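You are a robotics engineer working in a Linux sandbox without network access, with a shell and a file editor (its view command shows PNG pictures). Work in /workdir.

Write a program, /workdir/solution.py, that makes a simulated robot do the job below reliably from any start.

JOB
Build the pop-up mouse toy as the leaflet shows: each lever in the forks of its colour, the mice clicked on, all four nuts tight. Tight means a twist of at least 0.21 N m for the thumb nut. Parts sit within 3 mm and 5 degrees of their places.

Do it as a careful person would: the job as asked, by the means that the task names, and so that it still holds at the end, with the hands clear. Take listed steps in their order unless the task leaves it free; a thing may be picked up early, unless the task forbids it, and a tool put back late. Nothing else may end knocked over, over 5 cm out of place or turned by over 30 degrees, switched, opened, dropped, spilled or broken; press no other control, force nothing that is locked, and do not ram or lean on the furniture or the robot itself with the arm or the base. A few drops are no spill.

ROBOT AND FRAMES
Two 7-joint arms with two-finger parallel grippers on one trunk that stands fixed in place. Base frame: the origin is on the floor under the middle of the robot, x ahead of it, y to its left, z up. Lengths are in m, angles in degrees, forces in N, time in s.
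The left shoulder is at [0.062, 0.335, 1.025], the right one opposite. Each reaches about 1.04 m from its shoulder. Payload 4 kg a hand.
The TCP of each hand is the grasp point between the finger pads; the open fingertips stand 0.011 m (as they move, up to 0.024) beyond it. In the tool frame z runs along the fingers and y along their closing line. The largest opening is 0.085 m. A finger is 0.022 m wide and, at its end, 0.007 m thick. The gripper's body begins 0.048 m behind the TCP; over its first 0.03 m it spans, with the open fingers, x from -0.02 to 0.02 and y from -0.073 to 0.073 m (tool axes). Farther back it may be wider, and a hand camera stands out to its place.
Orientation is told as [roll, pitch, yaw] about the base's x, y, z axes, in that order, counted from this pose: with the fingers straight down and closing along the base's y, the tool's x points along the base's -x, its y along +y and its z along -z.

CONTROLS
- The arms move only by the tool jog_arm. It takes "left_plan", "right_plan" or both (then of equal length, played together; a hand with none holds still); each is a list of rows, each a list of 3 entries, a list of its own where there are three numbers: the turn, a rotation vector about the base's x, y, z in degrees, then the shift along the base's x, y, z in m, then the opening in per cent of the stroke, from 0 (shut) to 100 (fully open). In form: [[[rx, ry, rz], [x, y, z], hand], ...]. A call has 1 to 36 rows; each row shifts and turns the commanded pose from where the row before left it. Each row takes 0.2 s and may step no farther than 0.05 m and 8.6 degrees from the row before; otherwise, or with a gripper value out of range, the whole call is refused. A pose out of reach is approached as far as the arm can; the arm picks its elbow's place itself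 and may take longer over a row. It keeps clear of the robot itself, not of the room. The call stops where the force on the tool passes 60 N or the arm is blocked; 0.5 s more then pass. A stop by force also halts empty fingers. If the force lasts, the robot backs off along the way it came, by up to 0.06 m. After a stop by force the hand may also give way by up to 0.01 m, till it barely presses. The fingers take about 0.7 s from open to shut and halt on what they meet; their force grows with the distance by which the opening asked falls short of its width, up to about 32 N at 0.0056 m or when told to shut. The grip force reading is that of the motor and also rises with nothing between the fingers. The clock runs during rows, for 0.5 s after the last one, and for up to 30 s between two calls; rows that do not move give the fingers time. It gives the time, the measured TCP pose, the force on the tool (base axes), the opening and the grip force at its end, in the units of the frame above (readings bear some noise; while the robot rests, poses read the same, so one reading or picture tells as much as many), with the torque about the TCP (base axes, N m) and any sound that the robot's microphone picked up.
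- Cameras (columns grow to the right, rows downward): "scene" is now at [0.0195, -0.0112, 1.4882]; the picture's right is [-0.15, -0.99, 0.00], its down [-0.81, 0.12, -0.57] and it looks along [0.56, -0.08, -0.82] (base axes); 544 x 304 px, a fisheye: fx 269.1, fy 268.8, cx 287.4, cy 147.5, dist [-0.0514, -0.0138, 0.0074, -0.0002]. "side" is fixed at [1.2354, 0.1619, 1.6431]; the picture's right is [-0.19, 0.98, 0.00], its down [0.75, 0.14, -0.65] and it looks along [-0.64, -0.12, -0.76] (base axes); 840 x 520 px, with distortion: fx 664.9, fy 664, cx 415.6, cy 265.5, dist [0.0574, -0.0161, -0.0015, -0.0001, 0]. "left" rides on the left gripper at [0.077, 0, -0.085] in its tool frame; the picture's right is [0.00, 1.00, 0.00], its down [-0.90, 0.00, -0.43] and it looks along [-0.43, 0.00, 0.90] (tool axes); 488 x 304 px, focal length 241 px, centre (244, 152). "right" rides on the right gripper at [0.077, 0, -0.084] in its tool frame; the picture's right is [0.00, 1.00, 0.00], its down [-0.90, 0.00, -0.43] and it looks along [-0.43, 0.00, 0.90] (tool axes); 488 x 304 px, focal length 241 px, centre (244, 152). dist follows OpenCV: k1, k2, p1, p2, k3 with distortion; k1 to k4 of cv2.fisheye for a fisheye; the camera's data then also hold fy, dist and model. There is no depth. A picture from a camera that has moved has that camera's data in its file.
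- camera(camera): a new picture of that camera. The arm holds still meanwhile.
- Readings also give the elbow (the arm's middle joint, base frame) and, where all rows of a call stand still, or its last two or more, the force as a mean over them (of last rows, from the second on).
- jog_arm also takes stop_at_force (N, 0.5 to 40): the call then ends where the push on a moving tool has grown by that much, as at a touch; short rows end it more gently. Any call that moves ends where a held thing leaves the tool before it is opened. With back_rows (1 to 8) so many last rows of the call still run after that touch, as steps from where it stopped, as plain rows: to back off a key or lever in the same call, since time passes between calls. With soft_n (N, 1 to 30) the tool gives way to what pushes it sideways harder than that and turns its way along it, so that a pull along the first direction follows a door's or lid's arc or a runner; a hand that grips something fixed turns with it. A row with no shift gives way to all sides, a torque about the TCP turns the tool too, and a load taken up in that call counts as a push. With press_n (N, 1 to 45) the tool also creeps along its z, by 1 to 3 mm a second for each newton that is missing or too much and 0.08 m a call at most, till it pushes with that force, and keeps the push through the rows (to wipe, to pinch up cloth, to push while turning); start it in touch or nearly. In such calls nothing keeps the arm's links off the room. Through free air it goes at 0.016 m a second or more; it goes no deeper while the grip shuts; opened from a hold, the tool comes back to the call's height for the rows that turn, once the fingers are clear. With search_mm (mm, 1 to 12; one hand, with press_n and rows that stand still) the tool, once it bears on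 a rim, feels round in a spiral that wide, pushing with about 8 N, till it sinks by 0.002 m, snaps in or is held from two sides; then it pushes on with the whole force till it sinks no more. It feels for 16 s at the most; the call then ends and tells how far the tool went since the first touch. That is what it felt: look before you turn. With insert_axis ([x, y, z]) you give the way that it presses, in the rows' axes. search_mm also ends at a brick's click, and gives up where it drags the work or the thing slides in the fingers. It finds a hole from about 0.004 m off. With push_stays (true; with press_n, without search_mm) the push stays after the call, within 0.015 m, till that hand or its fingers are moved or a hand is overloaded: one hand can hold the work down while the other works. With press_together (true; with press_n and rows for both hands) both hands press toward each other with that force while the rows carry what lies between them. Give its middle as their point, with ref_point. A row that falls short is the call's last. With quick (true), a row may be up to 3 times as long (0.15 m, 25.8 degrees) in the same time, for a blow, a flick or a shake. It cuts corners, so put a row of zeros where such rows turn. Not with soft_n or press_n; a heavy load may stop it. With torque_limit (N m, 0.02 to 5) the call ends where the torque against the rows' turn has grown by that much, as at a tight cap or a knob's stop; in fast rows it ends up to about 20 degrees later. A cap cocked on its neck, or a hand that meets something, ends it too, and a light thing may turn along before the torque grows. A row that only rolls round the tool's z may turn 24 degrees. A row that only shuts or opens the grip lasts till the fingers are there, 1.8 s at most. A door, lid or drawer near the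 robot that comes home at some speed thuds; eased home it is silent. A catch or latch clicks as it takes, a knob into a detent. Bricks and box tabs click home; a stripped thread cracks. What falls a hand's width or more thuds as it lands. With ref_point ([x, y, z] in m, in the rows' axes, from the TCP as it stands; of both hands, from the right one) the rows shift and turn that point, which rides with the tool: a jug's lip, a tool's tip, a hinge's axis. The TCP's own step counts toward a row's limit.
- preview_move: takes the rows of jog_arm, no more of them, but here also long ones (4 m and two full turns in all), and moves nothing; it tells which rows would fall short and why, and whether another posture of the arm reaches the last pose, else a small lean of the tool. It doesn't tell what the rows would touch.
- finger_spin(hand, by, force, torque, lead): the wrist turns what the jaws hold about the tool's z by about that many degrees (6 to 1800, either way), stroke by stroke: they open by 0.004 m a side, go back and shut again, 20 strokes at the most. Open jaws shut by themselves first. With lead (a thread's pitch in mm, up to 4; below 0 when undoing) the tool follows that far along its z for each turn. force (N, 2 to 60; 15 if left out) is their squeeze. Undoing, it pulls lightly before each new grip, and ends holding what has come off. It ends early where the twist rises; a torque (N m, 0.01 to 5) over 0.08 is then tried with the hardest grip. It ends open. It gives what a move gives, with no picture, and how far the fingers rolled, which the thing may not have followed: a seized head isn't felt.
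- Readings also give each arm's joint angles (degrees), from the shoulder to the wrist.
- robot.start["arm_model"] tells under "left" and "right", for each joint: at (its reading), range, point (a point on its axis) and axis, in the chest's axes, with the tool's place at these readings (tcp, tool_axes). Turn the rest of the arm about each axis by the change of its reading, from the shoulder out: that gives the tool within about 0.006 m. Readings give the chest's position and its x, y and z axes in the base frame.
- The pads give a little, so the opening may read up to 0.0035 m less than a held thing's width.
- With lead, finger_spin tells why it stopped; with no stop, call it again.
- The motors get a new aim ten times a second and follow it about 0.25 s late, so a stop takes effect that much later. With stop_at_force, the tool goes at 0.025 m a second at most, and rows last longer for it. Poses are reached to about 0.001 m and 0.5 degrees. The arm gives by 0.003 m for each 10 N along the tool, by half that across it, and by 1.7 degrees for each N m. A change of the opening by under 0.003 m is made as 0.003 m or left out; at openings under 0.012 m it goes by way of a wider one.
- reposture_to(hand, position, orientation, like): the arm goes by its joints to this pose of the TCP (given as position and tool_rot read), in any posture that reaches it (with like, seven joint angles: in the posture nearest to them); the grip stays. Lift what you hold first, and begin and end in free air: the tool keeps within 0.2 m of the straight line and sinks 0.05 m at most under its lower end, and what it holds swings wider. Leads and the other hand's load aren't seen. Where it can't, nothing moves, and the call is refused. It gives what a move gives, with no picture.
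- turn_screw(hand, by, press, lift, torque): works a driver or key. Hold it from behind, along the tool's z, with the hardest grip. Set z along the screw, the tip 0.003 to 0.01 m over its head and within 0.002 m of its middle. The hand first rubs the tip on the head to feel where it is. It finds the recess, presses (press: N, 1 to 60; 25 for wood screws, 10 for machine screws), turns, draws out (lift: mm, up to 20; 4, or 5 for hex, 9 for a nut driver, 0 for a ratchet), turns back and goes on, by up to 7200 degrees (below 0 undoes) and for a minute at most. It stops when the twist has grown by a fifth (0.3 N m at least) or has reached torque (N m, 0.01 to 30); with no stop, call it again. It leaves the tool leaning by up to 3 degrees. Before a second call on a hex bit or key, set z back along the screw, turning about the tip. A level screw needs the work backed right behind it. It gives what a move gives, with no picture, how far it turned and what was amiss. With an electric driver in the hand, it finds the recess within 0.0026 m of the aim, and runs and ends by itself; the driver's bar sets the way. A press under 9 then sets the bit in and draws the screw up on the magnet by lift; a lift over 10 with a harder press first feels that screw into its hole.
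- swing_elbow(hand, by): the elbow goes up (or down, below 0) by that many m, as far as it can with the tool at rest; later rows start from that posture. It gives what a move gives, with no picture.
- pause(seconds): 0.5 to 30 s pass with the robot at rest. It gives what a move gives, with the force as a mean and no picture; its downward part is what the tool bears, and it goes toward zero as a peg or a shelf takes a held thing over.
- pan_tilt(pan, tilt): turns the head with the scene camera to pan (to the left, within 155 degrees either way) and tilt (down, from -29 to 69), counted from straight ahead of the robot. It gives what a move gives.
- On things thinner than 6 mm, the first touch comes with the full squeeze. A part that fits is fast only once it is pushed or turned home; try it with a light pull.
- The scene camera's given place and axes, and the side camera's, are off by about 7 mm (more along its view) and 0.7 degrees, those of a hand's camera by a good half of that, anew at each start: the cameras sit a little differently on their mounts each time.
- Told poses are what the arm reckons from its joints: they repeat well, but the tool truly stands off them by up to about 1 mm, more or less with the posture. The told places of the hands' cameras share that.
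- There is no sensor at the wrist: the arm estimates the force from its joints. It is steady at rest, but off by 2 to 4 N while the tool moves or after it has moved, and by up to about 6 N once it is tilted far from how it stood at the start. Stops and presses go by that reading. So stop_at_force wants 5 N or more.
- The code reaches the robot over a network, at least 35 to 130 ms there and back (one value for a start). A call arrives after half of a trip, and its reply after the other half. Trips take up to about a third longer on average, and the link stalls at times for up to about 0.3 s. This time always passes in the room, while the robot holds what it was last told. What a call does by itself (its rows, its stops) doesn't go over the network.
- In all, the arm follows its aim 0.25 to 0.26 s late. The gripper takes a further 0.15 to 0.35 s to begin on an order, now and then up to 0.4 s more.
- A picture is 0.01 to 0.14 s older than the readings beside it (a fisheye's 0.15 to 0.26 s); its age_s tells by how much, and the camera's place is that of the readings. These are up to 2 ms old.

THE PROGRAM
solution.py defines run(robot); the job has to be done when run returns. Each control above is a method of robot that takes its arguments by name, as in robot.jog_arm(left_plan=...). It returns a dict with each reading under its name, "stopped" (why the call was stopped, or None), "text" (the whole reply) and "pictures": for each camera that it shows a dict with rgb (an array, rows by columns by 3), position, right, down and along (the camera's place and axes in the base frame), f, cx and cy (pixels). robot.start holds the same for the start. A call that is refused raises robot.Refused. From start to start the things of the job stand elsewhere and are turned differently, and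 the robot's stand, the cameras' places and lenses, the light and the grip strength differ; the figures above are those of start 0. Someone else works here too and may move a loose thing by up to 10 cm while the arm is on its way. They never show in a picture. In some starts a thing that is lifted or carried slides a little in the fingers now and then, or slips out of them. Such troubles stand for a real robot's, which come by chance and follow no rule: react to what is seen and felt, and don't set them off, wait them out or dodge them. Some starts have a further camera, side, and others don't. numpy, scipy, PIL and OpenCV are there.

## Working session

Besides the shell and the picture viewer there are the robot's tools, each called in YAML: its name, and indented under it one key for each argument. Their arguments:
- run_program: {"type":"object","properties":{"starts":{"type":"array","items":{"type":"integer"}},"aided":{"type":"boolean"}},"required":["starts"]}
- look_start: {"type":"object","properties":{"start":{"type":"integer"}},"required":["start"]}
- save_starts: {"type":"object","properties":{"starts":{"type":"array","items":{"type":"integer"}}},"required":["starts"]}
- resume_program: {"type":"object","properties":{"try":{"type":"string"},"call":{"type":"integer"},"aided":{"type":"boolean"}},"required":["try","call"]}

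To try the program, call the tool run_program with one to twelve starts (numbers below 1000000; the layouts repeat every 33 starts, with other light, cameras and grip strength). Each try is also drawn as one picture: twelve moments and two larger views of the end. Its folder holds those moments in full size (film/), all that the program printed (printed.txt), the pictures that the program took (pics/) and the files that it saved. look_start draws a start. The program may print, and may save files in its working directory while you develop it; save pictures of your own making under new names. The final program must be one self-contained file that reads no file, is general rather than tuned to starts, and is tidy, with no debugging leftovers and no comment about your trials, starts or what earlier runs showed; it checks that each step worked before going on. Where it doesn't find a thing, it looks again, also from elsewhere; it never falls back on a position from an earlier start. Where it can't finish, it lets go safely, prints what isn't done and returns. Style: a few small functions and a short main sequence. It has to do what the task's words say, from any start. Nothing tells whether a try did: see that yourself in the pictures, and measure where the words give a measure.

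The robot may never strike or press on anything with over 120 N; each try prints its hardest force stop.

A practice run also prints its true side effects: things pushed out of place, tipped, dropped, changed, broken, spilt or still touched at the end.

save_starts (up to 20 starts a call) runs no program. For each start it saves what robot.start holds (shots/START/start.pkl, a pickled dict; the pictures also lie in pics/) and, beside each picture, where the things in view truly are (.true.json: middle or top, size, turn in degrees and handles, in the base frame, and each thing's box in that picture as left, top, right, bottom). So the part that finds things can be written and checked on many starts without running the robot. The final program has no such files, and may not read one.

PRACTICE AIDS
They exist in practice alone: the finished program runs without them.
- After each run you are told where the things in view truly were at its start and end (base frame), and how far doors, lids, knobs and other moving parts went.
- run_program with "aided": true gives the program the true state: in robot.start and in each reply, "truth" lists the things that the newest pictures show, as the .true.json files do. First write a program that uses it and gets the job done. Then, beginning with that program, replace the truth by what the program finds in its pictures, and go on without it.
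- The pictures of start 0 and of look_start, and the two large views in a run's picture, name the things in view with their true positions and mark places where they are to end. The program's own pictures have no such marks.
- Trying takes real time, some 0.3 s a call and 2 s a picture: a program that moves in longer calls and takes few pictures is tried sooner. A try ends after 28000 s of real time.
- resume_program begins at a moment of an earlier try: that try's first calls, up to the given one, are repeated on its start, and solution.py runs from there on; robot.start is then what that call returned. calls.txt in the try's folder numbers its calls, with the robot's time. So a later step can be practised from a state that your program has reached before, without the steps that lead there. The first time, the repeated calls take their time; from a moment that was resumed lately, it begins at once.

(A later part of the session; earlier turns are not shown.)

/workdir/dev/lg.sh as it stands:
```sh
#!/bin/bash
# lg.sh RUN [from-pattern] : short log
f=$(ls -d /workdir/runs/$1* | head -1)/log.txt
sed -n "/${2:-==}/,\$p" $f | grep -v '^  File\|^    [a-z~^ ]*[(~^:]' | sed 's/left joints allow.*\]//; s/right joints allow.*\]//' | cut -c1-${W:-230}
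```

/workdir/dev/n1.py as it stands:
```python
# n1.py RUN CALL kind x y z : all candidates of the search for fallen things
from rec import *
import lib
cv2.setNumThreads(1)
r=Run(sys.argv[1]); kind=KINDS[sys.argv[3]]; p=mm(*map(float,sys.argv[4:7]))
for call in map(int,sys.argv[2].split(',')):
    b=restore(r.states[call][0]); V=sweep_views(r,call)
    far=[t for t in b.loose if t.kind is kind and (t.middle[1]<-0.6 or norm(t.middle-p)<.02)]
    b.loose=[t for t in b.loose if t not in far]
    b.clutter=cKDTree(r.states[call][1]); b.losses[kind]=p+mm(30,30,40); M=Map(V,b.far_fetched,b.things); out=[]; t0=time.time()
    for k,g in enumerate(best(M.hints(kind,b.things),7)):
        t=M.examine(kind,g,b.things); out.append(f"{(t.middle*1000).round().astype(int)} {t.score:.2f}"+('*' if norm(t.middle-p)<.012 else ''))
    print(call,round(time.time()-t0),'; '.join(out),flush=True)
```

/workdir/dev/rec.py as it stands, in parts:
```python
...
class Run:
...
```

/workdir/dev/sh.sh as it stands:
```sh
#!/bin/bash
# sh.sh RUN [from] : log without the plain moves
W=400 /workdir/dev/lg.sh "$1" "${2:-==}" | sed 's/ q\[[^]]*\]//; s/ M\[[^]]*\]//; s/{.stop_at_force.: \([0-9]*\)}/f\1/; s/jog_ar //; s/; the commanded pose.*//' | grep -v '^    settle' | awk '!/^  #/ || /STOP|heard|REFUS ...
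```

```bash
cd /workdir/dev; W=330 ./sh.sh 029_start168 > /tmp/l168.txt; grep -n 'CHAOS' /tmp/l168.txt; n=$(grep -n CHAOS /tmp/l168.txt | tail -1 | cut -d: -f1); tail -n +$((n-6)) /tmp/l168.txt | sed 's/leaflet.*; base/base/' | head -70 | cut -c1-220; ls /workdir/runs/029_start168 /workdir/runs/029_start168/film
```

```text
20:CHAOS red lever row 6/13
44:CHAOS red lever row 10/16
89:CHAOS red lever row 0/6
242:CHAOS mouse row 14/18
257:CHAOS mouse row 13/24
272:CHAOS mouse row 4/21
322:CHAOS mouse row 0/26
370:CHAOS mouse row 4/21
437:CHAOS mouse row 3/9
615:CHAOS nut row 2/14
701:CHAOS nut row 23/27
729:CHAOS nut row 9/23
744:CHAOS nut row 7/24
plan 0.5s nut right w29 pick [387.1 -329.4 778.0 -178.6 -0.7 -20.0] lean 2 put [578.1 55.8 855.9 180.0 -0.6 0.5] lean 1 final True
see_part nut [387.3 -328.1 757.6 -0.0 -0.1 -4.5] d[-0.2 1.0 -0.8][-2.0 -0.7 135.5] err[-139.7 -142.1 -7.4] yaw-77.5 tilt 0.1/90
see_around 0.0s spacer tray d[0.4 2.0 0.1][0.0 0.1 0.2]
plan 0.5s nut right w29 pick [387.2 -328.1 777.2 180.0 -0.1 -19.5] lean 0 put [578.1 55.8 855.9 180.0 -0.6 0.5] lean 1 final True
- grip
- line_up
CHAOS nut row 7/24
!! line_up: Mishap chaos: the held thing left the tool
!! build: Mishap chaos: the held thing left the tool
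- clear_hands
== survey
survey 37s base 0.00 [595.8 -47.9 750.2 -0.1 0.7 0.6]; red lever 0.65 [552.9 20.2 784.6 -0.1 0.7 0.7]; green lever 0.72 [552.3 -26.2 784.7 -0.1 0.7 0.3]; blue lever 0.77 [552.7 -7
== make_room (state at call 1496, t2954)
- approach
plan 1.5s nut left w29 pick [493.8 -166.3 774.1 179.7 -49.3 24.3] lean 49 put [446.7 -268.0 783.4 180.0 45.0 180.0] lean 45 final False
see_part nut [507.9 -160.1 757.7 -179.7 0.4 -132.8] d[0.6 0.1 -0.1][0.5 -1.1 -44.4] err[-19.1 25.9 -7.3] yaw154.2 tilt 179.5/90
see_around 0.0s
plan 1.5s nut left w29 pick [494.2 -166.4 773.7 179.9 -50.4 24.8] lean 50 put [446.7 -268.0 783.4 180.0 45.0 180.0] lean 45 final False
- grip
  #1503 t3004 l 8 f7 p[493.7 -168.3 787.9] r[0.8 50.2 -154.8] F[-4.0 0.2 1.1] g43.2 STOP row 7 (left hand) touch 
over None [-0.5 -1.9 14.2]
!! grip: Mishap the fingers met something beside the nut
!! make_room: Mishap the fingers met something beside the nut
- clear_hands
== survey
survey 36s base 0.00 [595.8 -47.1 749.5 -0.3 0.6 0.4]; red lever 0.65 [553.0 21.3 783.6 -0.3 0.6 0.5]; green lever 0.72 [552.3 -25.1 783.8 -0.3 0.6 0.0]; blue lever 0.77 [552.5 -71
== make_room (state at call 1547, t3070)
- approach
plan 1.3s nut left w29 pick [495.8 -165.4 774.7 179.2 39.2 -156.5] lean 39 put [445.5 -268.0 780.9 180.0 -55.0 0.0] lean 55 final False
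see_part nut [506.8 -160.6 757.6 179.8 0.3 -134.6] d[-0.2 -0.4 0.6][0.1 -1.1 -1.1] err[-24.2 26.4 -7.4] yaw149.4 tilt 179.6/90
see_around 0.0s
plan 1.3s nut left w29 pick [495.2 -165.6 775.1 179.6 40.3 -157.3] lean 40 put [445.5 -268.0 780.9 180.0 -55.0 0.0] lean 55 final False
- grip
  #1552 t3113 l 8 f7 p[495.5 -166.4 789.1] r[-0.2 -40.4 23.0] F[-1.5 1.7 0.7] g42.8 STOP row 7 (left hand) touch 
over None [0.3 -0.8 14.0]
!! grip: Mishap the fingers met something beside the nut
!! make_room: Mishap the fingers met something beside the nut
- clear_hands
== survey
survey 41s base 0.00 [595.9 -47.3 750.1 -0.1 0.6 0.3]; red lever 0.65 [553.3 21.0 784.4 -0.1 0.6 0.5]; green lever 0.72 [552.5 -25.4 784.5 -0.1 0.6 -0.0]; blue lever 0.77 [552.6 -7
== make_room (state at call 1596, t3178)
- approach
plan 1.6s nut left w29 pick [494.0 -166.8 773.5 -177.5 -49.1 22.4] lean 49 put [485.3 236.0 783.4 180.0 45.0 0.0] lean 45 final False
see_part nut [507.9 -160.2 757.8 -179.9 0.9 -133.3] d[0.6 0.2 0.6][-0.6 -2.1 -0.2] err[-26.1 27.8 -7.2] yaw148.7 tilt 179.1/90
see_around 0.0s
plan 1.5s nut left w29 pick [494.0 -166.5 773.6 -179.6 -50.9 23.8] lean 51 put [485.3 236.0 783.4 180.0 45.0 0.0] lean 45 final False
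- grip
  #1603 t3229 l 8 f7 p[493.6 -168.0 783.2] r[0.1 51.0 -156.0] F[-2.2 0.7 0.5] g43.2 STOP row 8 (left hand) touch 
over None [-0.4 -1.5 9.6]
!! grip: Mishap the fingers met something beside the nut
!! make_room: Mishap the fingers met something beside the nut
- clear_hands
== survey
survey 43s base 0.00 [598.2 -47.2 751.1 -0.1 -0.7 0.2]; red lever 0.65 [554.9 21.2 784.4 -0.1 -0.7 0.4]; green lever 0.72 [554.0 -25.2 784.5 -0.1 -0.7 -0.1]; blue lever 0.77 [554
== make_room (state at call 1647, t3295)
- approach
plan 1.7s nut left w29 pick [495.6 -165.4 775.4 -179.5 41.5 -155.8] lean 42 put [516.0 181.5 780.9 180.0 -55.0 90.0] lean 55 final False
see_part nut [508.0 -160.3 757.7 179.5 0.8 -178.2] d[0.3 -0.1 -0.5][1.2 1.1 -44.6] err[-25.0 27.7 -7.3] yaw102.8 tilt 179.0/90
see_around 0.0s
plan 1.3s nut left w29 pick [496.2 -165.7 775.0 179.7 40.9 -155.9] lean 41 put [516.0 181.5 780.9 180.0 -55.0 90.0] lean 55 final False
- grip
  #1652 t3338 l 8 f7 p[496.6 -165.4 786.3] r[0.3 -41.0 24.0] F[-0.9 0.9 0.4] g43.2 STOP row 7 (left hand) touch 
over None [0.4 0.3 11.3]
!! grip: Mishap the fingers met something beside the nut
!! make_room: Mishap the fingers met something beside the nut
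- clear_hands
== survey
survey 40s base 0.00 [596.1 -47.2 750.6 -0.2 0.5 0.3]; red lever 0.65 [553.5 21.3 784.7 -0.2 0.5 0.4]; green lever 0.72 [552.7 -25.2 784.9 -0.2 0.5 -0.1]; blue lever 0.77 [552.8 -
== make_room (state at call 1696, t3402)
- approach
/workdir/runs/029_start168:
calls.txt
film
film.png
log.txt
pics
printed.txt
rec.pkl
solution.py

/workdir/runs/029_start168/film:
00_0s.png
01_110s.png
02_178s.png
03_381s.png
04_788s.png
05_1093s.png
06_1501s.png
07_1872s.png
08_2552s.png
09_3508s.png
10_3891s.png
11_4443s.png
```

```bash
cd /workdir/dev; export OMP_NUM_THREADS=1 OPENBLAS_NUM_THREADS=1; python -c "
from rec import *
r=Run('029_start168'); print([c for c in r.looks if c>1380]); print([c for c in r.states if c>1380])"; sed -n 690,745p /tmp/l168.txt | sed 's/leaflet.*; base/base/' | cut -c1-200
```

```text
[1392, 1446, 1500, 1549, 1600, 1649, 1700, 1713, 1724, 1730, 1737, 1871, 2052]
[1388, 1442, 1496, 1547, 1596, 1647, 1696, 1721, 1737, 1781, 1825, 1869, 1918, 1962, 2006, 2050, 2099, 2143]
== front left nut (state at call 1282, t2532)
- approach
plan 1.7s nut right w29 pick [482.0 -322.8 781.0 179.7 39.7 -1.4] lean 40 put [472.0 -309.5 780.9 -180.0 -55.0 -90.0] lean 55 final False
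see_part nut [469.3 -321.9 762.7 179.8 0.9 -23.5] d[-0.2 0.7 -0.7][-0.2 0.8 -89.9] err[-0.7 0.1 0.7] yaw135.5 tilt 179.1/180
see_around 0.1s spacer tray d[-0.5 0.6 -0.2][-0.0 -0.3 0.3]
plan 1.4s nut right w29 pick [469.8 -307.0 778.9 -178.7 49.9 90.0] lean 50 put [580.0 -361.3 783.4 180.0 -45.0 90.0] lean 45 final False
see_part nut [469.9 -323.4 762.8 178.6 -0.3 -24.3] d[0.6 -1.4 0.1][-1.5 -0.6 -0.8] err[-0.1 -1.4 0.8] yaw134.7 tilt 178.6/180
see_around 0.1s spacer tray d[1.3 -0.7 0.6][0.4 0.3 -0.5]
plan 2.1s nut right w29 pick [470.5 -308.0 778.6 -179.6 51.4 88.5] lean 51 put [580.0 -326.7 783.4 -180.0 -45.0 -90.0] lean 45 final False
- grip
- set_down
CHAOS nut row 23/27
!! set_down: Mishap chaos: the held thing left the tool
!! build: Mishap chaos: the held thing left the tool
- clear_hands
== survey
survey 36s base 0.00 [597.3 -48.2 751.0 -0.3 -0.4 1.0]; red lever 0.65 [553.3 19.8 784.3 -0.3 -0.4 1.1]; green lever 0.72 [553.1 -26.7 784.6 -0.3 -0.4 0.6]; blue lever 0.77 [553.7 -
== make_room (state at call 1336, t2624)
== front left nut (state at call 1336, t2624)
- approach
plan 0.8s nut right w29 pick [572.3 -359.7 797.9 -159.8 -41.9 74.9] lean 46 put [476.9 -283.1 779.6 180.0 40.0 45.0] lean 40 final True
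see_part nut [572.1 -344.7 780.5 95.7 70.7 7.9] d[3.2 -0.7 -4.3][3.4 -19.2 2.1] err[1.1 -0.7 10.5] yaw94.9 tilt 91.9/90
see_around 0.1s spacer tray d[1.2 0.3 0.5][-0.3 -0.6 -0.1]
plan 0.7s nut right w29 pick [576.1 -360.9 792.8 -158.7 -44.7 76.4] lean 49 put [484.2 -264.7 779.6 180.0 40.0 15.0] lean 40 final True
- grip
!! grip: Mishap the fingers missed the nut
!! build: Mishap the fingers missed the nut
- clear_hands
== survey
survey 20s base 0.00 [595.8 -48.2 750.4 -0.1 0.5 0.7]; red lever 0.65 [552.7 19.9 784.6 -0.1 0.5 0.8]; green lever 0.72 [552.3 -26.6 784.7 -0.2 0.5 0.3]; blue lever 0.77 [552.7 -7
== make_room (state at call 1388, t2737)
== front left nut (state at call 1388, t2737)
- approach
plan 0.6s nut right w29 pick [545.2 -332.0 782.7 177.3 -1.6 -50.4] lean 3 put [577.5 55.9 855.4 -179.5 0.1 90.7] lean 1 final True
see_part nut [545.4 -331.5 762.6 -0.1 -0.1 -4.5] d[0.5 1.5 -0.5][2.4 -2.3 -44.1] err[-0.6 0.5 0.6] yaw90.5 tilt 0.1/0
see_around 0.1s spacer tray d[0.1 0.8 0.2][0.5 -0.1 0.0]
plan 0.5s nut right w29 pick [545.4 -331.5 782.2 -180.0 -0.1 -49.5] lean 0 put [577.5 55.9 855.4 -179.5 0.1 90.7] lean 1 final True
- grip
- line_up
CHAOS nut row 9/23
!! line_up: Mishap chaos: the held thing left the tool
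!! build: Mishap chaos: the held thing left the tool
- clear_hands
== survey
survey 38s base 0.00 [598.1 -48.1 751.0 -0.0 -0.6 0.5]; red lever 0.65 [554.5 20.1 784.5 -0.0 -0.6 0.7]; green lever 0.72 [553.9 -26.4 784.5 -0.0 -0.6 0.2]; blue lever 0.77 [554.2 
== make_room (state at call 1442, t2840)
== front left nut (state at call 1442, t2840)
- approach
plan 0.5s nut right w29 pick [387.1 -329.4 778.0 -178.6 -0.7 -20.0] lean 2 put [578.1 55.8 855.9 180.0 -0.6 0.5] lean 1 final True
see_part nut [387.3 -328.1 757.6 -0.0 -0.1 -4.5] d[-0.2 1.0 -0.8][-2.0 -0.7 135.5] err[-139.7 -142.1 -7.4] yaw-77.5 tilt 0.1/90
see_around 0.0s spacer tray d[0.4 2.0 0.1][0.0 0.1 0.2]
plan 0.5s nut right w29 pick [387.2 -328.1 777.2 180.0 -0.1 -19.5] lean 0 put [578.1 55.8 855.9 180.0 -0.6 0.5] lean 1 final True
- grip
- line_up
CHAOS nut row 7/24
!! line_up: Mishap chaos: the held thing left the tool
```

```bash
cd /workdir/dev; export OMP_NUM_THREADS=1 OPENBLAS_NUM_THREADS=1; RAW=1 Z=1.6 C=2 python rec.py /tmp/o.png 029_start168 1500 1549 1871 2052
```

```text
(no output)
```

View /tmp/o.png

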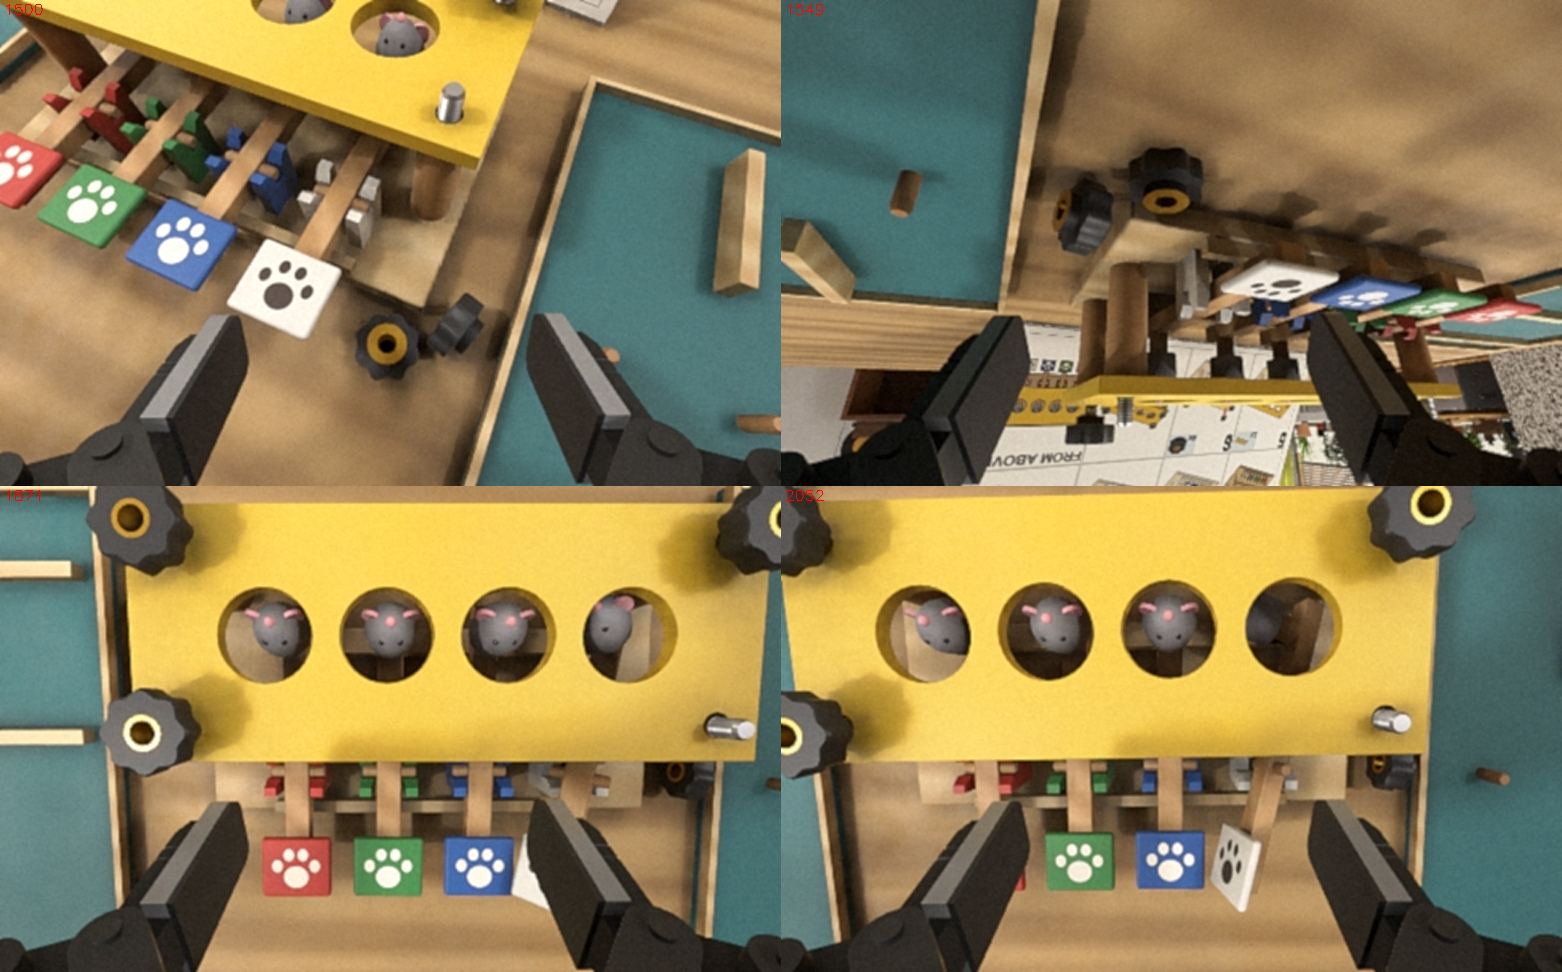

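```bash
cd /workdir/dev; export OMP_NUM_THREADS=1 OPENBLAS_NUM_THREADS=1; python n1.py 029_start168 1442,1496 nut 527 -186 765; python n1.py 029_start168 1781,1825,1918,1962 nut 548 -191 765; awk '/state at call 1696/,/state at call 1781/' /tmp/l168.txt | sed 's/leaflet.*; base/base/' | cut -c1-200
```

```text
1442 20 [ 527 -184  763] 0.42*; [ 544 -169  839] 0.21; [ 532 -203  755] 0.37; [ 546 -111  820] 0.27; [ 527 -185  762] 0.41*; [ 520 -143  818] 0.17; [ 534 -131  786] 0.33
1496 18 [ 528 -182  762] 0.44*; [ 507 -160  758] 0.69; [ 526 -190  761] 0.39*; [ 528 -182  762] 0.44*; [ 528 -181  763] 0.43*; [ 633 -204  752] 0.33; [ 578 -213  840] 0.21
1781 20 [ 540 -194  778] 0.26; [ 557 -150  822] 0.35; [ 547 -194  763] 0.41*; [ 552 -129  837] 0.33; [ 545 -137  837] 0.21; [ 543 -172  757] 0.29; [ 601 -182  826] 0.29
1825 19 [ 548 -186  763] 0.42*; [ 563 -130  783] 0.35; [ 804 -188  839] 0.20; [ 550 -194  763] 0.42*; [ 559 -190  786] 0.25; [ 547 -192  788] 0.27; [ 553 -115  837] 0.34
1918 20 [ 550 -186  762] 0.40*; [ 550 -195  764] 0.40*; [ 549 -151  843] 0.39; [ 549 -198  768] 0.38*; [509 -51 777] 0.38; [ 549 -185  780] 0.28; [522 -84 775] 0.33
1962 22 [ 548 -191  764] 0.42*; [ 558 -151  819] 0.38; [ 559 -125  843] 0.35; [ 548 -180  766] 0.37*; [ 602 -182  824] 0.29; [ 550 -153  807] 0.20; [ 630 -213  770] 0.32
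== make_room (state at call 1696, t3402)
- approach
plan 1.6s nut left w29 pick [493.6 -166.2 773.8 -179.9 -50.7 23.7] lean 51 put [485.3 236.0 783.4 180.0 45.0 0.0] lean 45 final False
see_part nut [508.0 -160.1 757.8 179.4 0.7 -178.7] d[0.5 -0.1 -0.1][0.3 -0.1 -0.0] err[-27.0 27.9 -7.2] yaw102.3 tilt 179.1/90
see_around 0.0s
plan 1.6s nut left w29 pick [494.1 -166.4 773.6 -179.6 -50.9 23.5] lean 51 put [485.3 236.0 783.4 180.0 45.0 0.0] lean 45 final False
- grip
- set_down
- let_go
- approach
plan 0.7s nut right w29 pick [453.4 236.2 784.7 180.0 -40.0 -0.2] lean 40 put [478.3 225.1 779.6 180.0 40.0 -60.0] lean 40 final True
see_part nut [464.3 238.7 769.1 85.5 71.6 -95.6] d[-3.7 2.6 -1.0][-18.2 -3.3 -0.1] err[-182.7 181.7 -72.9] yaw39.4 tilt 88.6/0
see_around 0.1s lever tray d[-2.4 1.6 -0.2][-0.4 0.4 0.1]
plan 0.6s nut right w29 pick [448.8 239.1 782.7 180.0 -43.6 -1.3] lean 44 put [425.7 102.9 774.6 180.0 40.0 120.0] lean 40 final True
- grip
- set_down
- let_go
== front left nut (state at call 1721, t3502)
- approach
plan 1.1s nut left w29 pick [432.0 92.0 777.2 180.0 0.0 15.0] lean 0 put [578.5 57.1 855.5 179.5 -0.2 -89.7] lean 1 final True
see_part nut [431.7 92.7 757.6 0.0 0.0 -120.3] d[-0.3 0.7 -0.0][0.0 -0.1 -60.3] err[-215.3 35.7 -84.4] yaw14.7 tilt 0.1/0
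see_around 0.1s lever tray d[1.5 -1.4 0.2][0.1 0.2 0.2]
plan 0.9s nut left w29 pick [431.6 92.7 777.2 180.0 -0.1 14.7] lean 0 put [578.5 57.1 855.5 179.5 -0.2 -89.7] lean 1 final True
- grip
- line_up
see_held [578.3 58.5 873.3 1.0 -0.1 135.6] d[0.6 1.5 -0.2][-0.4 0.0 -0.0] score 0.76 err[-68.7 1.5 31.3] yaw-89.4 tilt 1.0/0
see_base [597.5 -48.3 751.9 -0.3 0.4 0.4] d[1.4 -1.1 1.3][-0.1 -0.1 0.1] err[0.8 -1.1 1.9] yaw0.4 tilt 0.5/0
see_stud d[-0.6 -0.5 -0.0][0.0 0.0 0.0]
- lower
  #1732 t3530 l 15 f6 p[577.8 54.6 863.1] r[0.3 -0.3 90.6] F[-0.9 2.2 1.1] g28.8 STOP row 12 (left hand) touch 
over nut [-0.4 0.6 6.4]
- quick spin
  #1733 t3563 finger l  {'by': 360, 'lead': 1.25} p[579.7 56.3 862.7] r[0.6 0.3 90.1] F[-1.7 0.4 -0.3] g44.0  fingers rolled: 360.0 | strokes: 4
see_base [597.6 -48.6 751.8 -0.6 0.4 0.1] d[0.7 0.2 -0.1][-0.3 0.0 -0.4] err[0.9 -1.1 1.8] yaw0.1 tilt 0.7/0
see_part nut [579.4 59.0 836.2 0.8 0.3 135.1] d[0.7 3.5 -0.7][-0.5 -0.0 -0.3] err[-68.6 2.0 -5.8] yaw-89.9 tilt 0.9/0
misfit front left nut [-0.7 2.7 -0.0 0.1 0.2 135.1] across 2.8 up -0.0 turn 0.2 fast True err[-68.6 2.0 -5.8] yaw-89.9 tilt 0.9/0
inspect front left nut True
== front right nut (state at call 1737, t3567)
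!! build: Mishap no nut is to be seen
- clear_hands
== survey
survey 34s base 0.00 [598.4 -47.5 750.5 -0.2 0.4 -0.2]; red lever 0.65 [556.4 21.3 784.5 -0.2 0.4 -0.1]; green lever 0.72 [555.2 -25.1 784.7 -0.2 0.4 -0.6]; blue lever 0.77 [554.
== make_room (state at call 1781, t3627)
```

```bash
cd /workdir; cat src/c_vision.py
```

```text
# ---------------------------------------------------------------- seeing
# Hue (degrees), saturation and brightness of each colour.
COLOURS = {"red": ((-15, 17), (0.4, 2), (0.25, 2)), "green": ((84, 140), (0.25, 2), (0.2, 2)),
           "blue": ((198, 240), (0.28, 2), (0.25, 2)), "white": (None, (-1, 0.17), (0.66, 2)),
           "grey": (None, (-1, 0.2), (0.3, 0.93)), "dark": (None, (-1, 2), (-1, 0.45)),
           "pink": ((-45, 16), (0.12, 0.5), (0.4, 2)), "wood": ((22, 62), (0.2, 0.66), (0.4, 2)),
           "yellow": ((43, 70), (0.2, 2), (0.5, 2)), "teal": ((150, 195), (0.13, 0.55), (0.2, 2)),
           "brass": ((20, 92), (0.15, 2), (0.35, 2)), "slate": (None, (-1, 0.36), (-1, 0.5))}


def ramp(value, limits, width):
    return np.clip(np.minimum(value - limits[0], limits[1] - value) / width + 0.5, 0, 1)


def sample(image, pixels):
    if not pixels.size:
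        return np.zeros(pixels.shape[:-1] + image.shape[2:])
    flat = pixels.reshape(-1, pixels.shape[-2], 2).astype(np.float32)
    return cv2.remap(image, flat, None, cv2.INTER_LINEAR).reshape(pixels.shape[:-1] + image.shape[2:])


def camera_frame(picture):
    T = pose(picture["position"])
    T[:3, :3] = Rotation.from_matrix(np.array([picture[k] for k in ("right", "down", "along")]).T).as_matrix()
    return T


class View:
    """A picture of a hand's camera: its colours, its edges, and the pixels that the hand leaves free."""

    def __init__(self, picture, frame, gains=(1, 1, 1), tool=None, gap=None):
        self.rgb = picture["rgb"].astype(np.float32)
        self.shade = 0.5 if frame[2, 3] < TABLE + 0.3 else 1  # a hand close by takes light away
        self.frame, self.eye = frame, frame[:3, 3]
        self.f, self.centre = picture["f"], np.array([picture["cx"], picture["cy"]]) - 0.5
        fine = cv2.GaussianBlur(cv2.resize(self.rgb, None, fx=2, fy=2, interpolation=cv2.INTER_CUBIC), (0, 0), 1)
        gx, gy = cv2.Sobel(fine, -1, 1, 0) / 4, cv2.Sobel(fine, -1, 0, 1) / 4
        self.tensor = np.dstack([(gx * gx).mean(2), (gx * gy).mean(2), (gy * gy).mean(2)])
        balanced = np.minimum(cv2.GaussianBlur(self.rgb, (0, 0), 0.6) * gains / 255, min(gains))
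        self.hsv = cv2.cvtColor(balanced.astype(np.float32), cv2.COLOR_RGB2HSV)
        self.maps = {}
        self.inside = np.pad(np.ones(np.subtract(self.rgb.shape[:2], 4), np.float32), 2)
        self.free, self.tool, self.fingers = self.inside.copy(), tool, tool is not None and finger_solid(gap)
        for hull in self.fingers.hulls if self.fingers else ():
            self.blank(self.free, moved(tool, hull.points))
        self.free = cv2.erode(self.free, np.ones((3, 3)))

    def project(self, points):
        local = (points - self.eye) @ self.frame[:3, :3]
        return local[..., :2] / np.maximum(local[..., 2:], 0.01) * self.f + self.centre

    def sees(self, points):
        return sample(self.free, self.project(np.atleast_2d(points))) > 0.5

    def blank(self, mask, corners):
        cv2.fillConvexPoly(mask, cv2.convexHull(self.project(corners).round().astype(np.int32)), 0)

    def unexplained(self, things):
        """The free pixels, less those that show an edge or a paint of these things."""
        mask = np.ones_like(self.free)
        for thing in things:
            x, y = self.project(moved(thing.pose, thing.shape.point)).round().astype(int).clip(0, np.subtract(mask.shape[::-1], 1)).T
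            mask[y, x] = 0
            for points in thing.shape.painted:
                self.blank(mask, moved(thing.pose, points))
        return self.free * cv2.erode(mask, np.ones((5, 5)))

    def colour(self, name):
        if name not in self.maps:
            hue, saturation, (dim, bright) = COLOURS[name]
            h, s, v = cv2.split(self.hsv)
            s = s * np.minimum(v / 0.3, 1) if name == "slate" else s  # what is nearly black takes on any tint
            self.maps[name] = ramp(s, saturation, 0.08) * ramp(v, (dim * self.shade, bright), 0.15)
            if hue:
                self.maps[name] *= ramp(wrap(h - np.mean(hue)) + np.mean(hue), hue, 6).astype(np.float32)
        return self.maps[name]

    def lines(self):
        """The directions of the edges, in the table's axes, as three pictures."""
        if "lines" not in self.maps:
            xx, xy, yy = cv2.split(cv2.resize(self.tensor, None, fx=0.5, fy=0.5, interpolation=cv2.INTER_AREA))
            (a, b), (c, d) = unit(self.frame[:2, :2]).tolist()
            parts = (a * a * xx + 2 * a * b * xy + b * b * yy, a * c * xx + (a * d + b * c) * xy + b * d * yy,
                     c * c * xx + 2 * c * d * xy + d * d * yy)
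            self.maps["lines"] = [cv2.GaussianBlur(part / (xx + yy + 40), (0, 0), 0.6) for part in parts]
        return self.maps["lines"]

    def strength(self, pixels, normals):
        """How strong an edge lies across each normal."""
        xx, xy, yy = np.moveaxis(sample(self.tensor, pixels * 2 + 0.5), -1, 0)
        nx, ny = normals[..., 0], normals[..., 1]
        across = xx * nx * nx + 2 * xy * nx * ny + yy * ny * ny
        return np.sqrt(np.maximum(across - 1.5 * (xx + yy - across), 0))

    def nearest_edges(self, pixels, normals, reach):
        """The way along each normal to the likeliest edge, and the trust in it."""
        steps = np.arange(-reach - 1, reach + 1.01, 0.25)
        g = self.strength(pixels[:, None] + steps[:, None] * normals[:, None], normals[:, None])
        mid = g[:, 1:-1]
        merit = (mid > g[:, :-2]) * (mid >= g[:, 2:]) * mid / (mid + 10) * np.exp(-0.85 * (steps[1:-1] / reach) ** 2)
        k = merit.argmax(1)
        a, b, c = (g[np.arange(len(g)), k + i] for i in range(3))
        way = steps[k + 1] + 0.25 * np.clip(0.5 * (a - c) / (a - 2 * b + c - 1e-6), -1, 1)
        return way, (merit.max(1) > 0) * b ** 2 / (b ** 2 + 36)

    def bare(self, points, others):
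        """Which points neither the fingers nor other things hide."""
        def hidden(solid, T, among):
            return solid.hides(moved(inv(T), self.eye), moved(inv(T), points[among]))

        bare = (sample(self.inside, self.project(points)) > 0.5) & (points[:, 2] > TABLE + 0.5 * MM)
        doubt = bare & ~self.sees(points)
        if self.fingers and doubt.any():
            bare[doubt] = ~hidden(self.fingers, self.tool, doubt)
        for thing in others:
            bare[bare] = ~hidden(thing.shape, thing.pose, bare)
        return bare

    def outline(self, shape, T, others=()):
        """The edge points of a shape that show in this view, with their normals in the picture."""
        k = shape.edges(moved(inv(T), self.eye))
        k = k[self.bare(moved(T, shape.point[k]), others)]
        points = moved(T, shape.point[k])
        tangent = unit(self.project(points + 1e-4 * shape.along[k] @ T[:3, :3].T) - self.project(points))
        return points, tangent[:, ::-1] * [1, -1]


def fit(shape, T, views, spread, others=(), reaches=(4, 2.5, 1.5, 1.2), about=None, axes=np.eye(3)):
    """Slides a shape onto the edges in the views; spread is the trust in T (mm and degrees, by axis)."""
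    about = moved(T, shape.middle) if about is None else about
    scale = np.kron(np.diag([MM, np.pi / 180]), axes) * np.array(spread, float)
    start, x = T, np.zeros(6)
    for reach in reaches:
        rows, ways, trusts = [], [], []
        for view in views:
            points, normals = view.outline(shape, T, others)
            pixels = view.project(points)
            way, trust = view.nearest_edges(pixels, normals, reach)
            depth = (points - view.eye) @ view.frame[:3, 2]
            pull = np.c_[normals * view.f, -((pixels - view.centre) * normals).sum(1)] @ view.frame[:3, :3].T / depth[:, None]
            rows.append(np.c_[pull, np.cross(points - about - scale[:3] @ x, pull)] @ scale)
            ways.append(way)
            trusts.append(trust)
        J, way, trust = map(np.concatenate, (rows, ways, trusts))
        step = np.zeros(6)
        for _ in range(4):
            w = trust / (1 + ((way - J @ step) / (0.35 * reach)) ** 2)
            step = np.linalg.solve((J.T * w) @ J + np.eye(6), (J.T * w) @ way - x)
        x += step
        T = shifted(turned(start, np.degrees(scale[3:] @ x), about), scale[:3] @ x)
    return T


def calibrate(pictures, tools):
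    """How the camera truly sits against its told place, and its white balance, both from the open fingers."""
    mounts = [inv(tool) @ camera_frame(p) for p, tool in zip(pictures, tools)]
    mount = pose(np.mean(mounts, 0)[:3, 3])
    mount[:3, :3] = Rotation.from_matrix(np.mean(mounts, 0)[:3, :3]).as_matrix()
    dim = np.median([np.sqrt(np.minimum(p["rgb"].max(2), 130) / 130) * 255 for p in pictures], 0)
    view = View(dict(pictures[0], rgb=np.dstack([dim] * 3)), tools[0] @ mount)
    fingers = FingerOutline()
    points, normals = view.outline(fingers, tools[0])

    def clearness(points):
        g = view.strength(view.project(points), normals)
        return (g / (g + 15)).mean(-1)

    shifts = box(*[np.arange(-reach, reach, 0.8) for reach in (11, 11, 19)]) @ view.frame[:3, :3].T
    likeliest = shifts[np.argsort(-np.concatenate([clearness(points + part[:, None]) for part in np.array_split(shifts, 8)]))[:30]]
    fits = [fit(fingers, shifted(tools[0], shift), [view], (9, 9, 9, 0.8, 0.8, 0.8), reaches=(3, 2, 1.5, 1.5), about=view.eye) for shift in likeliest]
    T = max(fits, key=lambda T: clearness(moved(T @ inv(tools[0]), points)))
    flanks = view.project(moved(T, box([11], (-45.5, 45.5), range(-22, 0, 2))))
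    grey = np.median([sample(p["rgb"].astype(np.float32), flanks) for p in pictures], (0, 1))
    return inv(mount) @ inv(T) @ view.frame @ BIAS, np.array([1.04, 1.01, 0.95]) * grey.mean() / grey


BIAS = pose(mm(0, -1.3, -0.5))
```

```bash
cd /workdir; grep -i -n 'mouse' runs/025_start150/log.txt | cut -c1-600 | head; cd dev; W=220 ./sh.sh 025_start150 > /tmp/l150.txt; grep -n 'left the\|thud' /tmp/l150.txt | cut -c1-220; A=1 W=200 ./sh.sh 029_start166 | awk '/#279 /,/#290 /'
```

```text
31:survey 58s leaflet 0.58 [828.7 -52.1 749.7 -0.0 0.3 4.1]; lever tray 0.78 [610.2 213.9 748.9 -0.4 -0.0 0.1]; spacer tray 0.69 [609.2 -396.3 749.1 -1.0 -0.2 0.3]; base 0.00 [648.2 -91.9 749.1 -0.5 0.4 0.5]; board 0.89 [684.1 -396.5 772.1 -0.6 -0.2 0.3]; red lever 0.78 [645.2 181.8 768.9 -0.4 -0.1 0.0]; green lever 0.76 [483.4 371.6 764.5 -1.2 7.4 95.5]; blue lever 0.72 [645.3 117.6 768.5 0.5 0.2 -0.1]; white lever 0.74 [645.4 245.7 769.5 -1.5 -0.4 0.0]; nut 0.70 [451.6 -368.3 760.7 -2.9 -14.2 13.7]; nut 0.69 [547.3 -112.4 755.3 -0.7 1.8 -16.6]; nut 0.67 [488.0 -438.9 763.3 -0.9 1.8 40.3]; nu
236:    settle mouse 0.67 0.2s
237:see_around 0.3s lever tray d[-1.7 2.0 0.8][0.2 -0.0 0.5] mouse d[-2.6 1.2 -0.3][0.3 0.1 1.3]
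270:== mouse on the red lever (state at call 158, t310)
272:plan 0.3s mouse left w22 pick [517.9 247.7 783.1 178.6 1.2 23.4] lean 2 put [646.1 -19.1 827.0 179.4 0.2 24.1] lean 1 final True
275:    settle mouse 0.71 0.2s
276:    settle mouse 0.71 0.2s
277:    settle mouse 0.58 0.3s
278:    settle mouse 0.58 0.3s
279:see_part mouse [519.8 246.2 755.0 -0.0 -0.0 0.1] d[2.2 -0.7 -1.6][1.7 -0.6 -0.8] 
156:  #208 t399 l 28  p[652.6 29.3 887.9] r[2.9 4.0 135.5] F[0.5 -0.1 -1.3] g0.0 STOP row 20 (left hand): the held thing left the tool heard: thud
157:!! line_up: Mishap stopped in row 20 (left hand): the held thing left the tool
158:!! build: Mishap stopped in row 20 (left hand): the held thing left the tool
160:  #209 t400 l 3  p[652.7 29.1 888.4] r[2.9 4.1 135.6] F[0.3 -0.1 -1.2] g6.0  heard: thud, thud, thud, thud
  #279 t573 l 14  p[542.0 318.4 831.2] r[-14.8 -24.1 121.2] F[-0.4 0.6 0.9] g85.3  
see_part mouse [541.5 331.5 763.3 -103.7 16.2 -162.8] d[0.1 -0.3 0.6][6.2 -8.0 -2.4] err[0.3 -1.9 0.2] yaw-132.8 tilt 103.1/103
see_around 0.1s lever tray d[0.0 -0.0 1.5][0.0 -0.0 0.2]
plan 0.8s mouse left w22 pick [542.6 316.7 781.7 -164.6 26.9 -58.9] lean 31 put [803.7 161.4 772.7 180.0 -50.0 -76.0] lean 50 final True
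- grip
  #281 t576 l 4  p[543.0 316.3 831.9] r[-15.3 -26.7 120.9] F[1.1 0.6 -0.5] g36.3  
  #282 t578 l 2  p[537.4 314.1 805.9] r[-15.6 -27.1 121.1] F[0.5 -0.1 1.6] g36.3  
  #283 t580 l 8 f7 p[541.9 316.8 781.5] r[-15.5 -27.2 121.1] F[1.1 -0.2 1.5] g36.3  
  #284 t581 l 3  p[543.4 315.9 785.2] r[-15.8 -27.1 121.2] F[1.1 -1.4 5.0] g20.4  
- set_down
  #285 t583 l 5  p[617.1 272.7 820.2] r[-6.4 -5.9 113.7] F[0.1 1.3 -0.2] g27.3  heard: thud, thud
CHAOS mouse row 0/17
  #286 t585 l 3  p[617.1 272.8 820.4] r[-6.4 -5.9 113.7] F[0.4 1.1 -0.6] g0.0  
!! set_down: Mishap chaos: the held thing left the tool
!! build: Mishap chaos: the held thing left the tool
- clear_hands
  #287 t586 l 3  p[617.1 272.8 820.4] r[-6.4 -5.9 113.7] F[0.4 1.1 -0.6] g6.1  
  #288 t587 l 2  p[616.7 272.2 885.1] r[-6.4 -5.9 113.7] F[-0.3 0.5 -1.3] g6.1  
  #289 t590 repost l   p[400.3 560.0 1000.4] r[0.2 -0.2 -155.0] F[0.2 1.2 -1.0] g6.1  
  #290 t591 r 3  p[400.1 -559.6 1000.5] r[-0.2 0.0 155.2] F[-0.1 0.0 1.4] g84.8  
```

```bash
cd /workdir/dev; cat ev.py; python ev.py 025_start{149,150,151,153,157,158} 026_start{159,160,163,164,178,179} 2>&1 | cut -c1-200 | head -120
```

```text
# ev.py RUN... : drops and mishaps, with where the part then truly lay
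from rec import *
import re
for run in sys.argv[1:]:
    r=Run(run); print('##',run); last=''; step=''; kind=None
    for l in open(r.dir+'/log.txt'):
        l=l.rstrip()
        if l.startswith('  #'): last=l
        if l.startswith('plan '): kind=next(k for k in KINDS.values() if re.match(r'plan \S+ '+k.name+' ',l))
        if l.startswith('CHAOS') or (l.startswith('  #') and 'held thing left' in l): print(' ',l[:30] if l[0]=='C' else 'SLIP '+kind.name, re.sub(r' r\[.*','',last))
        if l.startswith('- nudge'): print('  nudge', re.sub(r' r\[.*','',last))
        if l.startswith('!!') and not re.match('!! (build|approach|make_room)',l) and 'held thing' not in l: print(' ',l[:110], last.split()[0])
        m=re.match(r'== make_room \(state at call (\d+)',l)
        if m and kind:
            c=int(m[1]); b=restore(r.states[c][0]); tr=[t for t in alltruth(r,c) if t['name']==tname(kind)]; o=[]
            prev=[t.middle for t in restore(r.states[min(r.states)][0]).loose]
            for t in b.loose:
                if min(norm(t.middle-p) for p in prev)>.008:
                    q,d=tmatch(t.kind,t.middle,alltruth(r,c)); o.append(f"{t.kind.name} {(t.middle*1000).round().astype(int)} base{(moved(inv(b.base.pose),t.middle)*1000).round().astype(int)} t{t.tilt:.0f}"+(f"/{q['tilt']} e{d*1000:.0f}" if q else ' ?'))
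            print(f'     @{c}','; '.join(o), 'LACK '+str([k.name for k in PARTS if b.lacking(k)]) if any(b.lacking(k) for k in PARTS) else '')
## 025_start149
  SLIP white lever   #145 t255 jog_ar l 16  p[631.3 109.0 886.5]
     @189 nut [428 -77 758] base[-156  -39    8] t3 ? 
## 025_start150
  SLIP mouse   #208 t399 jog_ar l 28  p[652.6 29.3 887.9]
     @252 nut [ 472 -169  758] base[-155  -76    7] t0 ?; spacer [ 538 -337  782] base[ -91 -245   29] t1 ? LACK ['mouse']
     @416 nut [ 471 -169  757] base[-155  -76    7] t0 ?; spacer [ 538 -338  782] base[ -91 -246   30] t1 ? LACK ['mouse']
     @460 nut [ 471 -170  757] base[-156  -77    6] t2 ?; spacer [ 537 -338  782] base[ -92 -247   31] t1 ? LACK ['mouse']
     @504 nut [ 472 -169  758] base[-155  -77    8] t0 ?; spacer [ 537 -338  781] base[ -92 -246   31] t1 ? LACK ['mouse']
     @562 nut [ 471 -169  755] base[-196  -72    5] t1 ?; spacer [ 538 -337  782] base[-133 -243   30] t1 ? LACK ['mouse']
     @620 nut [ 472 -169  757] base[-165  -73    8] t1 ?; spacer [ 538 -338  782] base[-104 -244   32] t1 ?; mouse [344 -72 806] base[-289   28   56] t92 ? 
  !! see_part: Mishap the mouse is not where it was #623
     @668 nut [ 471 -169  757] base[-166  -73    6] t1 ?; spacer [ 538 -338  782] base[-106 -244   30] t1 ? LACK ['mouse']
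     @712 nut [ 472 -170  757] base[-165  -73    7] t1 ?; spacer [ 537 -338  782] base[-106 -243   29] t1 ?; mouse [354 -29 804] base[-278   72   54] t90 ? 
  !! see_part: Mishap the mouse is not where it was #715
     @760 nut [ 471 -168  755] base[-166  -72    5] t3 ?; spacer [ 538 -337  782] base[-105 -242   29] t1 ? LACK ['mouse']
     @804 nut [ 472 -169  757] base[-165  -73    7] t1 ?; spacer [ 538 -337  782] base[-104 -243   31] t0 ? LACK ['mouse']
## 025_start151
  SLIP mouse   #277 t501 jog_ar r 2  p[647.3 -83.9 857.8]
## 025_start153
  SLIP mouse   #236 t434 jog_ar l 27  p[472.0 108.9 891.7]
     @280 nut [424  28 759] base[-158  -33    8] t3 ?; mouse [499 193 760] base[-75 128  10] t88 ? 
  !! see_part: Mishap the mouse is not where it was #296
     @341 nut [424  28 758] base[-158  -33    7] t1 ?; mouse [ 477 -249  770] base[-118 -312   19] t3 ? 
  SLIP spacer   #380 t719 jog_ar l 15  p[545.8 -170.4 918.0]
     @424 nut [424  28 758] base[-158  -33    8] t2 ? 
## 025_start157
  SLIP blue lever   #98 t197 jog_ar l 28  p[624.7 119.6 894.4]
     @142 spacer [ 516 -328  783] base[-132 -339   37] t0 ?; blue lever [679 125 780] base[ 28 115  28] t0 ? 
  SLIP spacer   #411 t793 jog_ar r 12  p[601.8 -248.6 917.4]
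     @455 spacer [ 542 -292  765] base[-108 -303   17] t89 ? 
## 025_start158
  SLIP mouse   #242 t458 jog_ar l 22  p[482.6 46.1 889.5]
     @286 nut [ 519 -307  762] base[-153 -265   13] t0 ?; mouse [439 132 764] base[-203  178   13] t2 ? 
## 026_start159
## 026_start160
  !! see_base: Mishap the base has moved #445
  !! see_part: Mishap the base has moved #445
  !! inspect: Mishap the base has moved #445
     @490 nut [663 129 835] base[ 50 104  86] t0 ?; nut [ 572 -343  764] base[ 143 -368   14] t1 ? 
## 026_start163
  SLIP mouse   #223 t400 jog_ar l 18  p[599.8 285.8 831.4]
     @267 mouse [645 304 767] base[ -7 239  16] t81 ? 
## 026_start164
  !! lower: Mishap the mouse on the white lever does not go in #364
     @412 nut [ 619 -171  762] base[  21 -244   11] t1 ?; mouse [633 430 764] base[-106  344   15] t100 ? 
  !! lower: Mishap the cheese board does not go in #689
  !! survey: Mishap the base or a tray is not to be seen #738
  !! survey: Mishap the base or a tray is not to be seen #782
  !! survey: Mishap the base or a tray is not to be seen #826
  !! survey: Mishap the base or a tray is not to be seen #870
  !! survey: Mishap the base or a tray is not to be seen #914
  !! survey: Mishap the base or a tray is not to be seen #958
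  !! survey: Mishap the base or a tray is not to be seen #1002
  !! survey: Mishap the base or a tray is not to be seen #1046
  !! survey: Mishap the base or a tray is not to be seen #1090
## 026_start178
  !! plan: Mishap no way to move the white lever #150
     @195 white lever [ 585 -143  806] base[-25 -70  55] t10 ?; nut [ 471 -228  759] base[-128 -167    7] t1 ?; mouse [601 276 768] base[-57 348  19] t82 ? 
  !! see_part: Mishap the nut is not where it was #511
  !! inspect: Mishap the nut is not where it was #511
     @556 nut [ 704 -315  760] base[ 113 -228   10] t4 ? 
  !! see_part: Mishap the nut is not where it was #582
  !! inspect: Mishap the nut is not where it was #582
     @627 nut [ 696 -639  760] base[ 144 -550   12] t111 ? 
  !! see_part: Mishap the nut is not where it was #683
     @728 nut [ 729 -634  770] base[ 180 -539   21] t111 ? 
  !! see_part: Mishap the nut is not where it was #731
     @776 nut [ 728 -635  765] base[ 180 -540   15] t119 ? 
  !! see_part: Mishap the nut is not where it was #779
     @824  LACK ['nut']
     @868 nut [ 539 -639  767] base[  -7 -568   17] t109 ? 
  !! see_part: Mishap the nut is not where it was #871
     @916 nut [ 537 -631  780] base[ -11 -560   30] t113 ? 
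  !! see_part: Mishap the nut is not where it was #919
     @964 nut [ 739 -652  750] base[ 193 -555    1] t56 ? 
  !! plan: Mishap no way to move the nut #964
     @1008 nut [ 621 -153  832] base[ 12 -75  82] t14 ? 
## 026_start179
  SLIP mouse   #248 t436 jog_ar l 23  p[523.5 401.5 811.0]
     @292 mouse [525 424 765] base[-11 430  17] t100 ? 
  SLIP mouse   #301 t540 jog_ar l 20  p[522.9 410.6 810.1]
     @345 mouse [585 403 765] base[ 42 397  16] t99 ? 
  !! see_held: Mishap the mouse sits askew in the fingers #366
  !! line_up: Mishap the mouse sits askew in the fingers #366
  SLIP mouse   #368 t678 jog_ar l 36  p[546.6 292.2 809.3]
     @412 mouse [551 278 766] base[-16 282  17] t85 ? 
```

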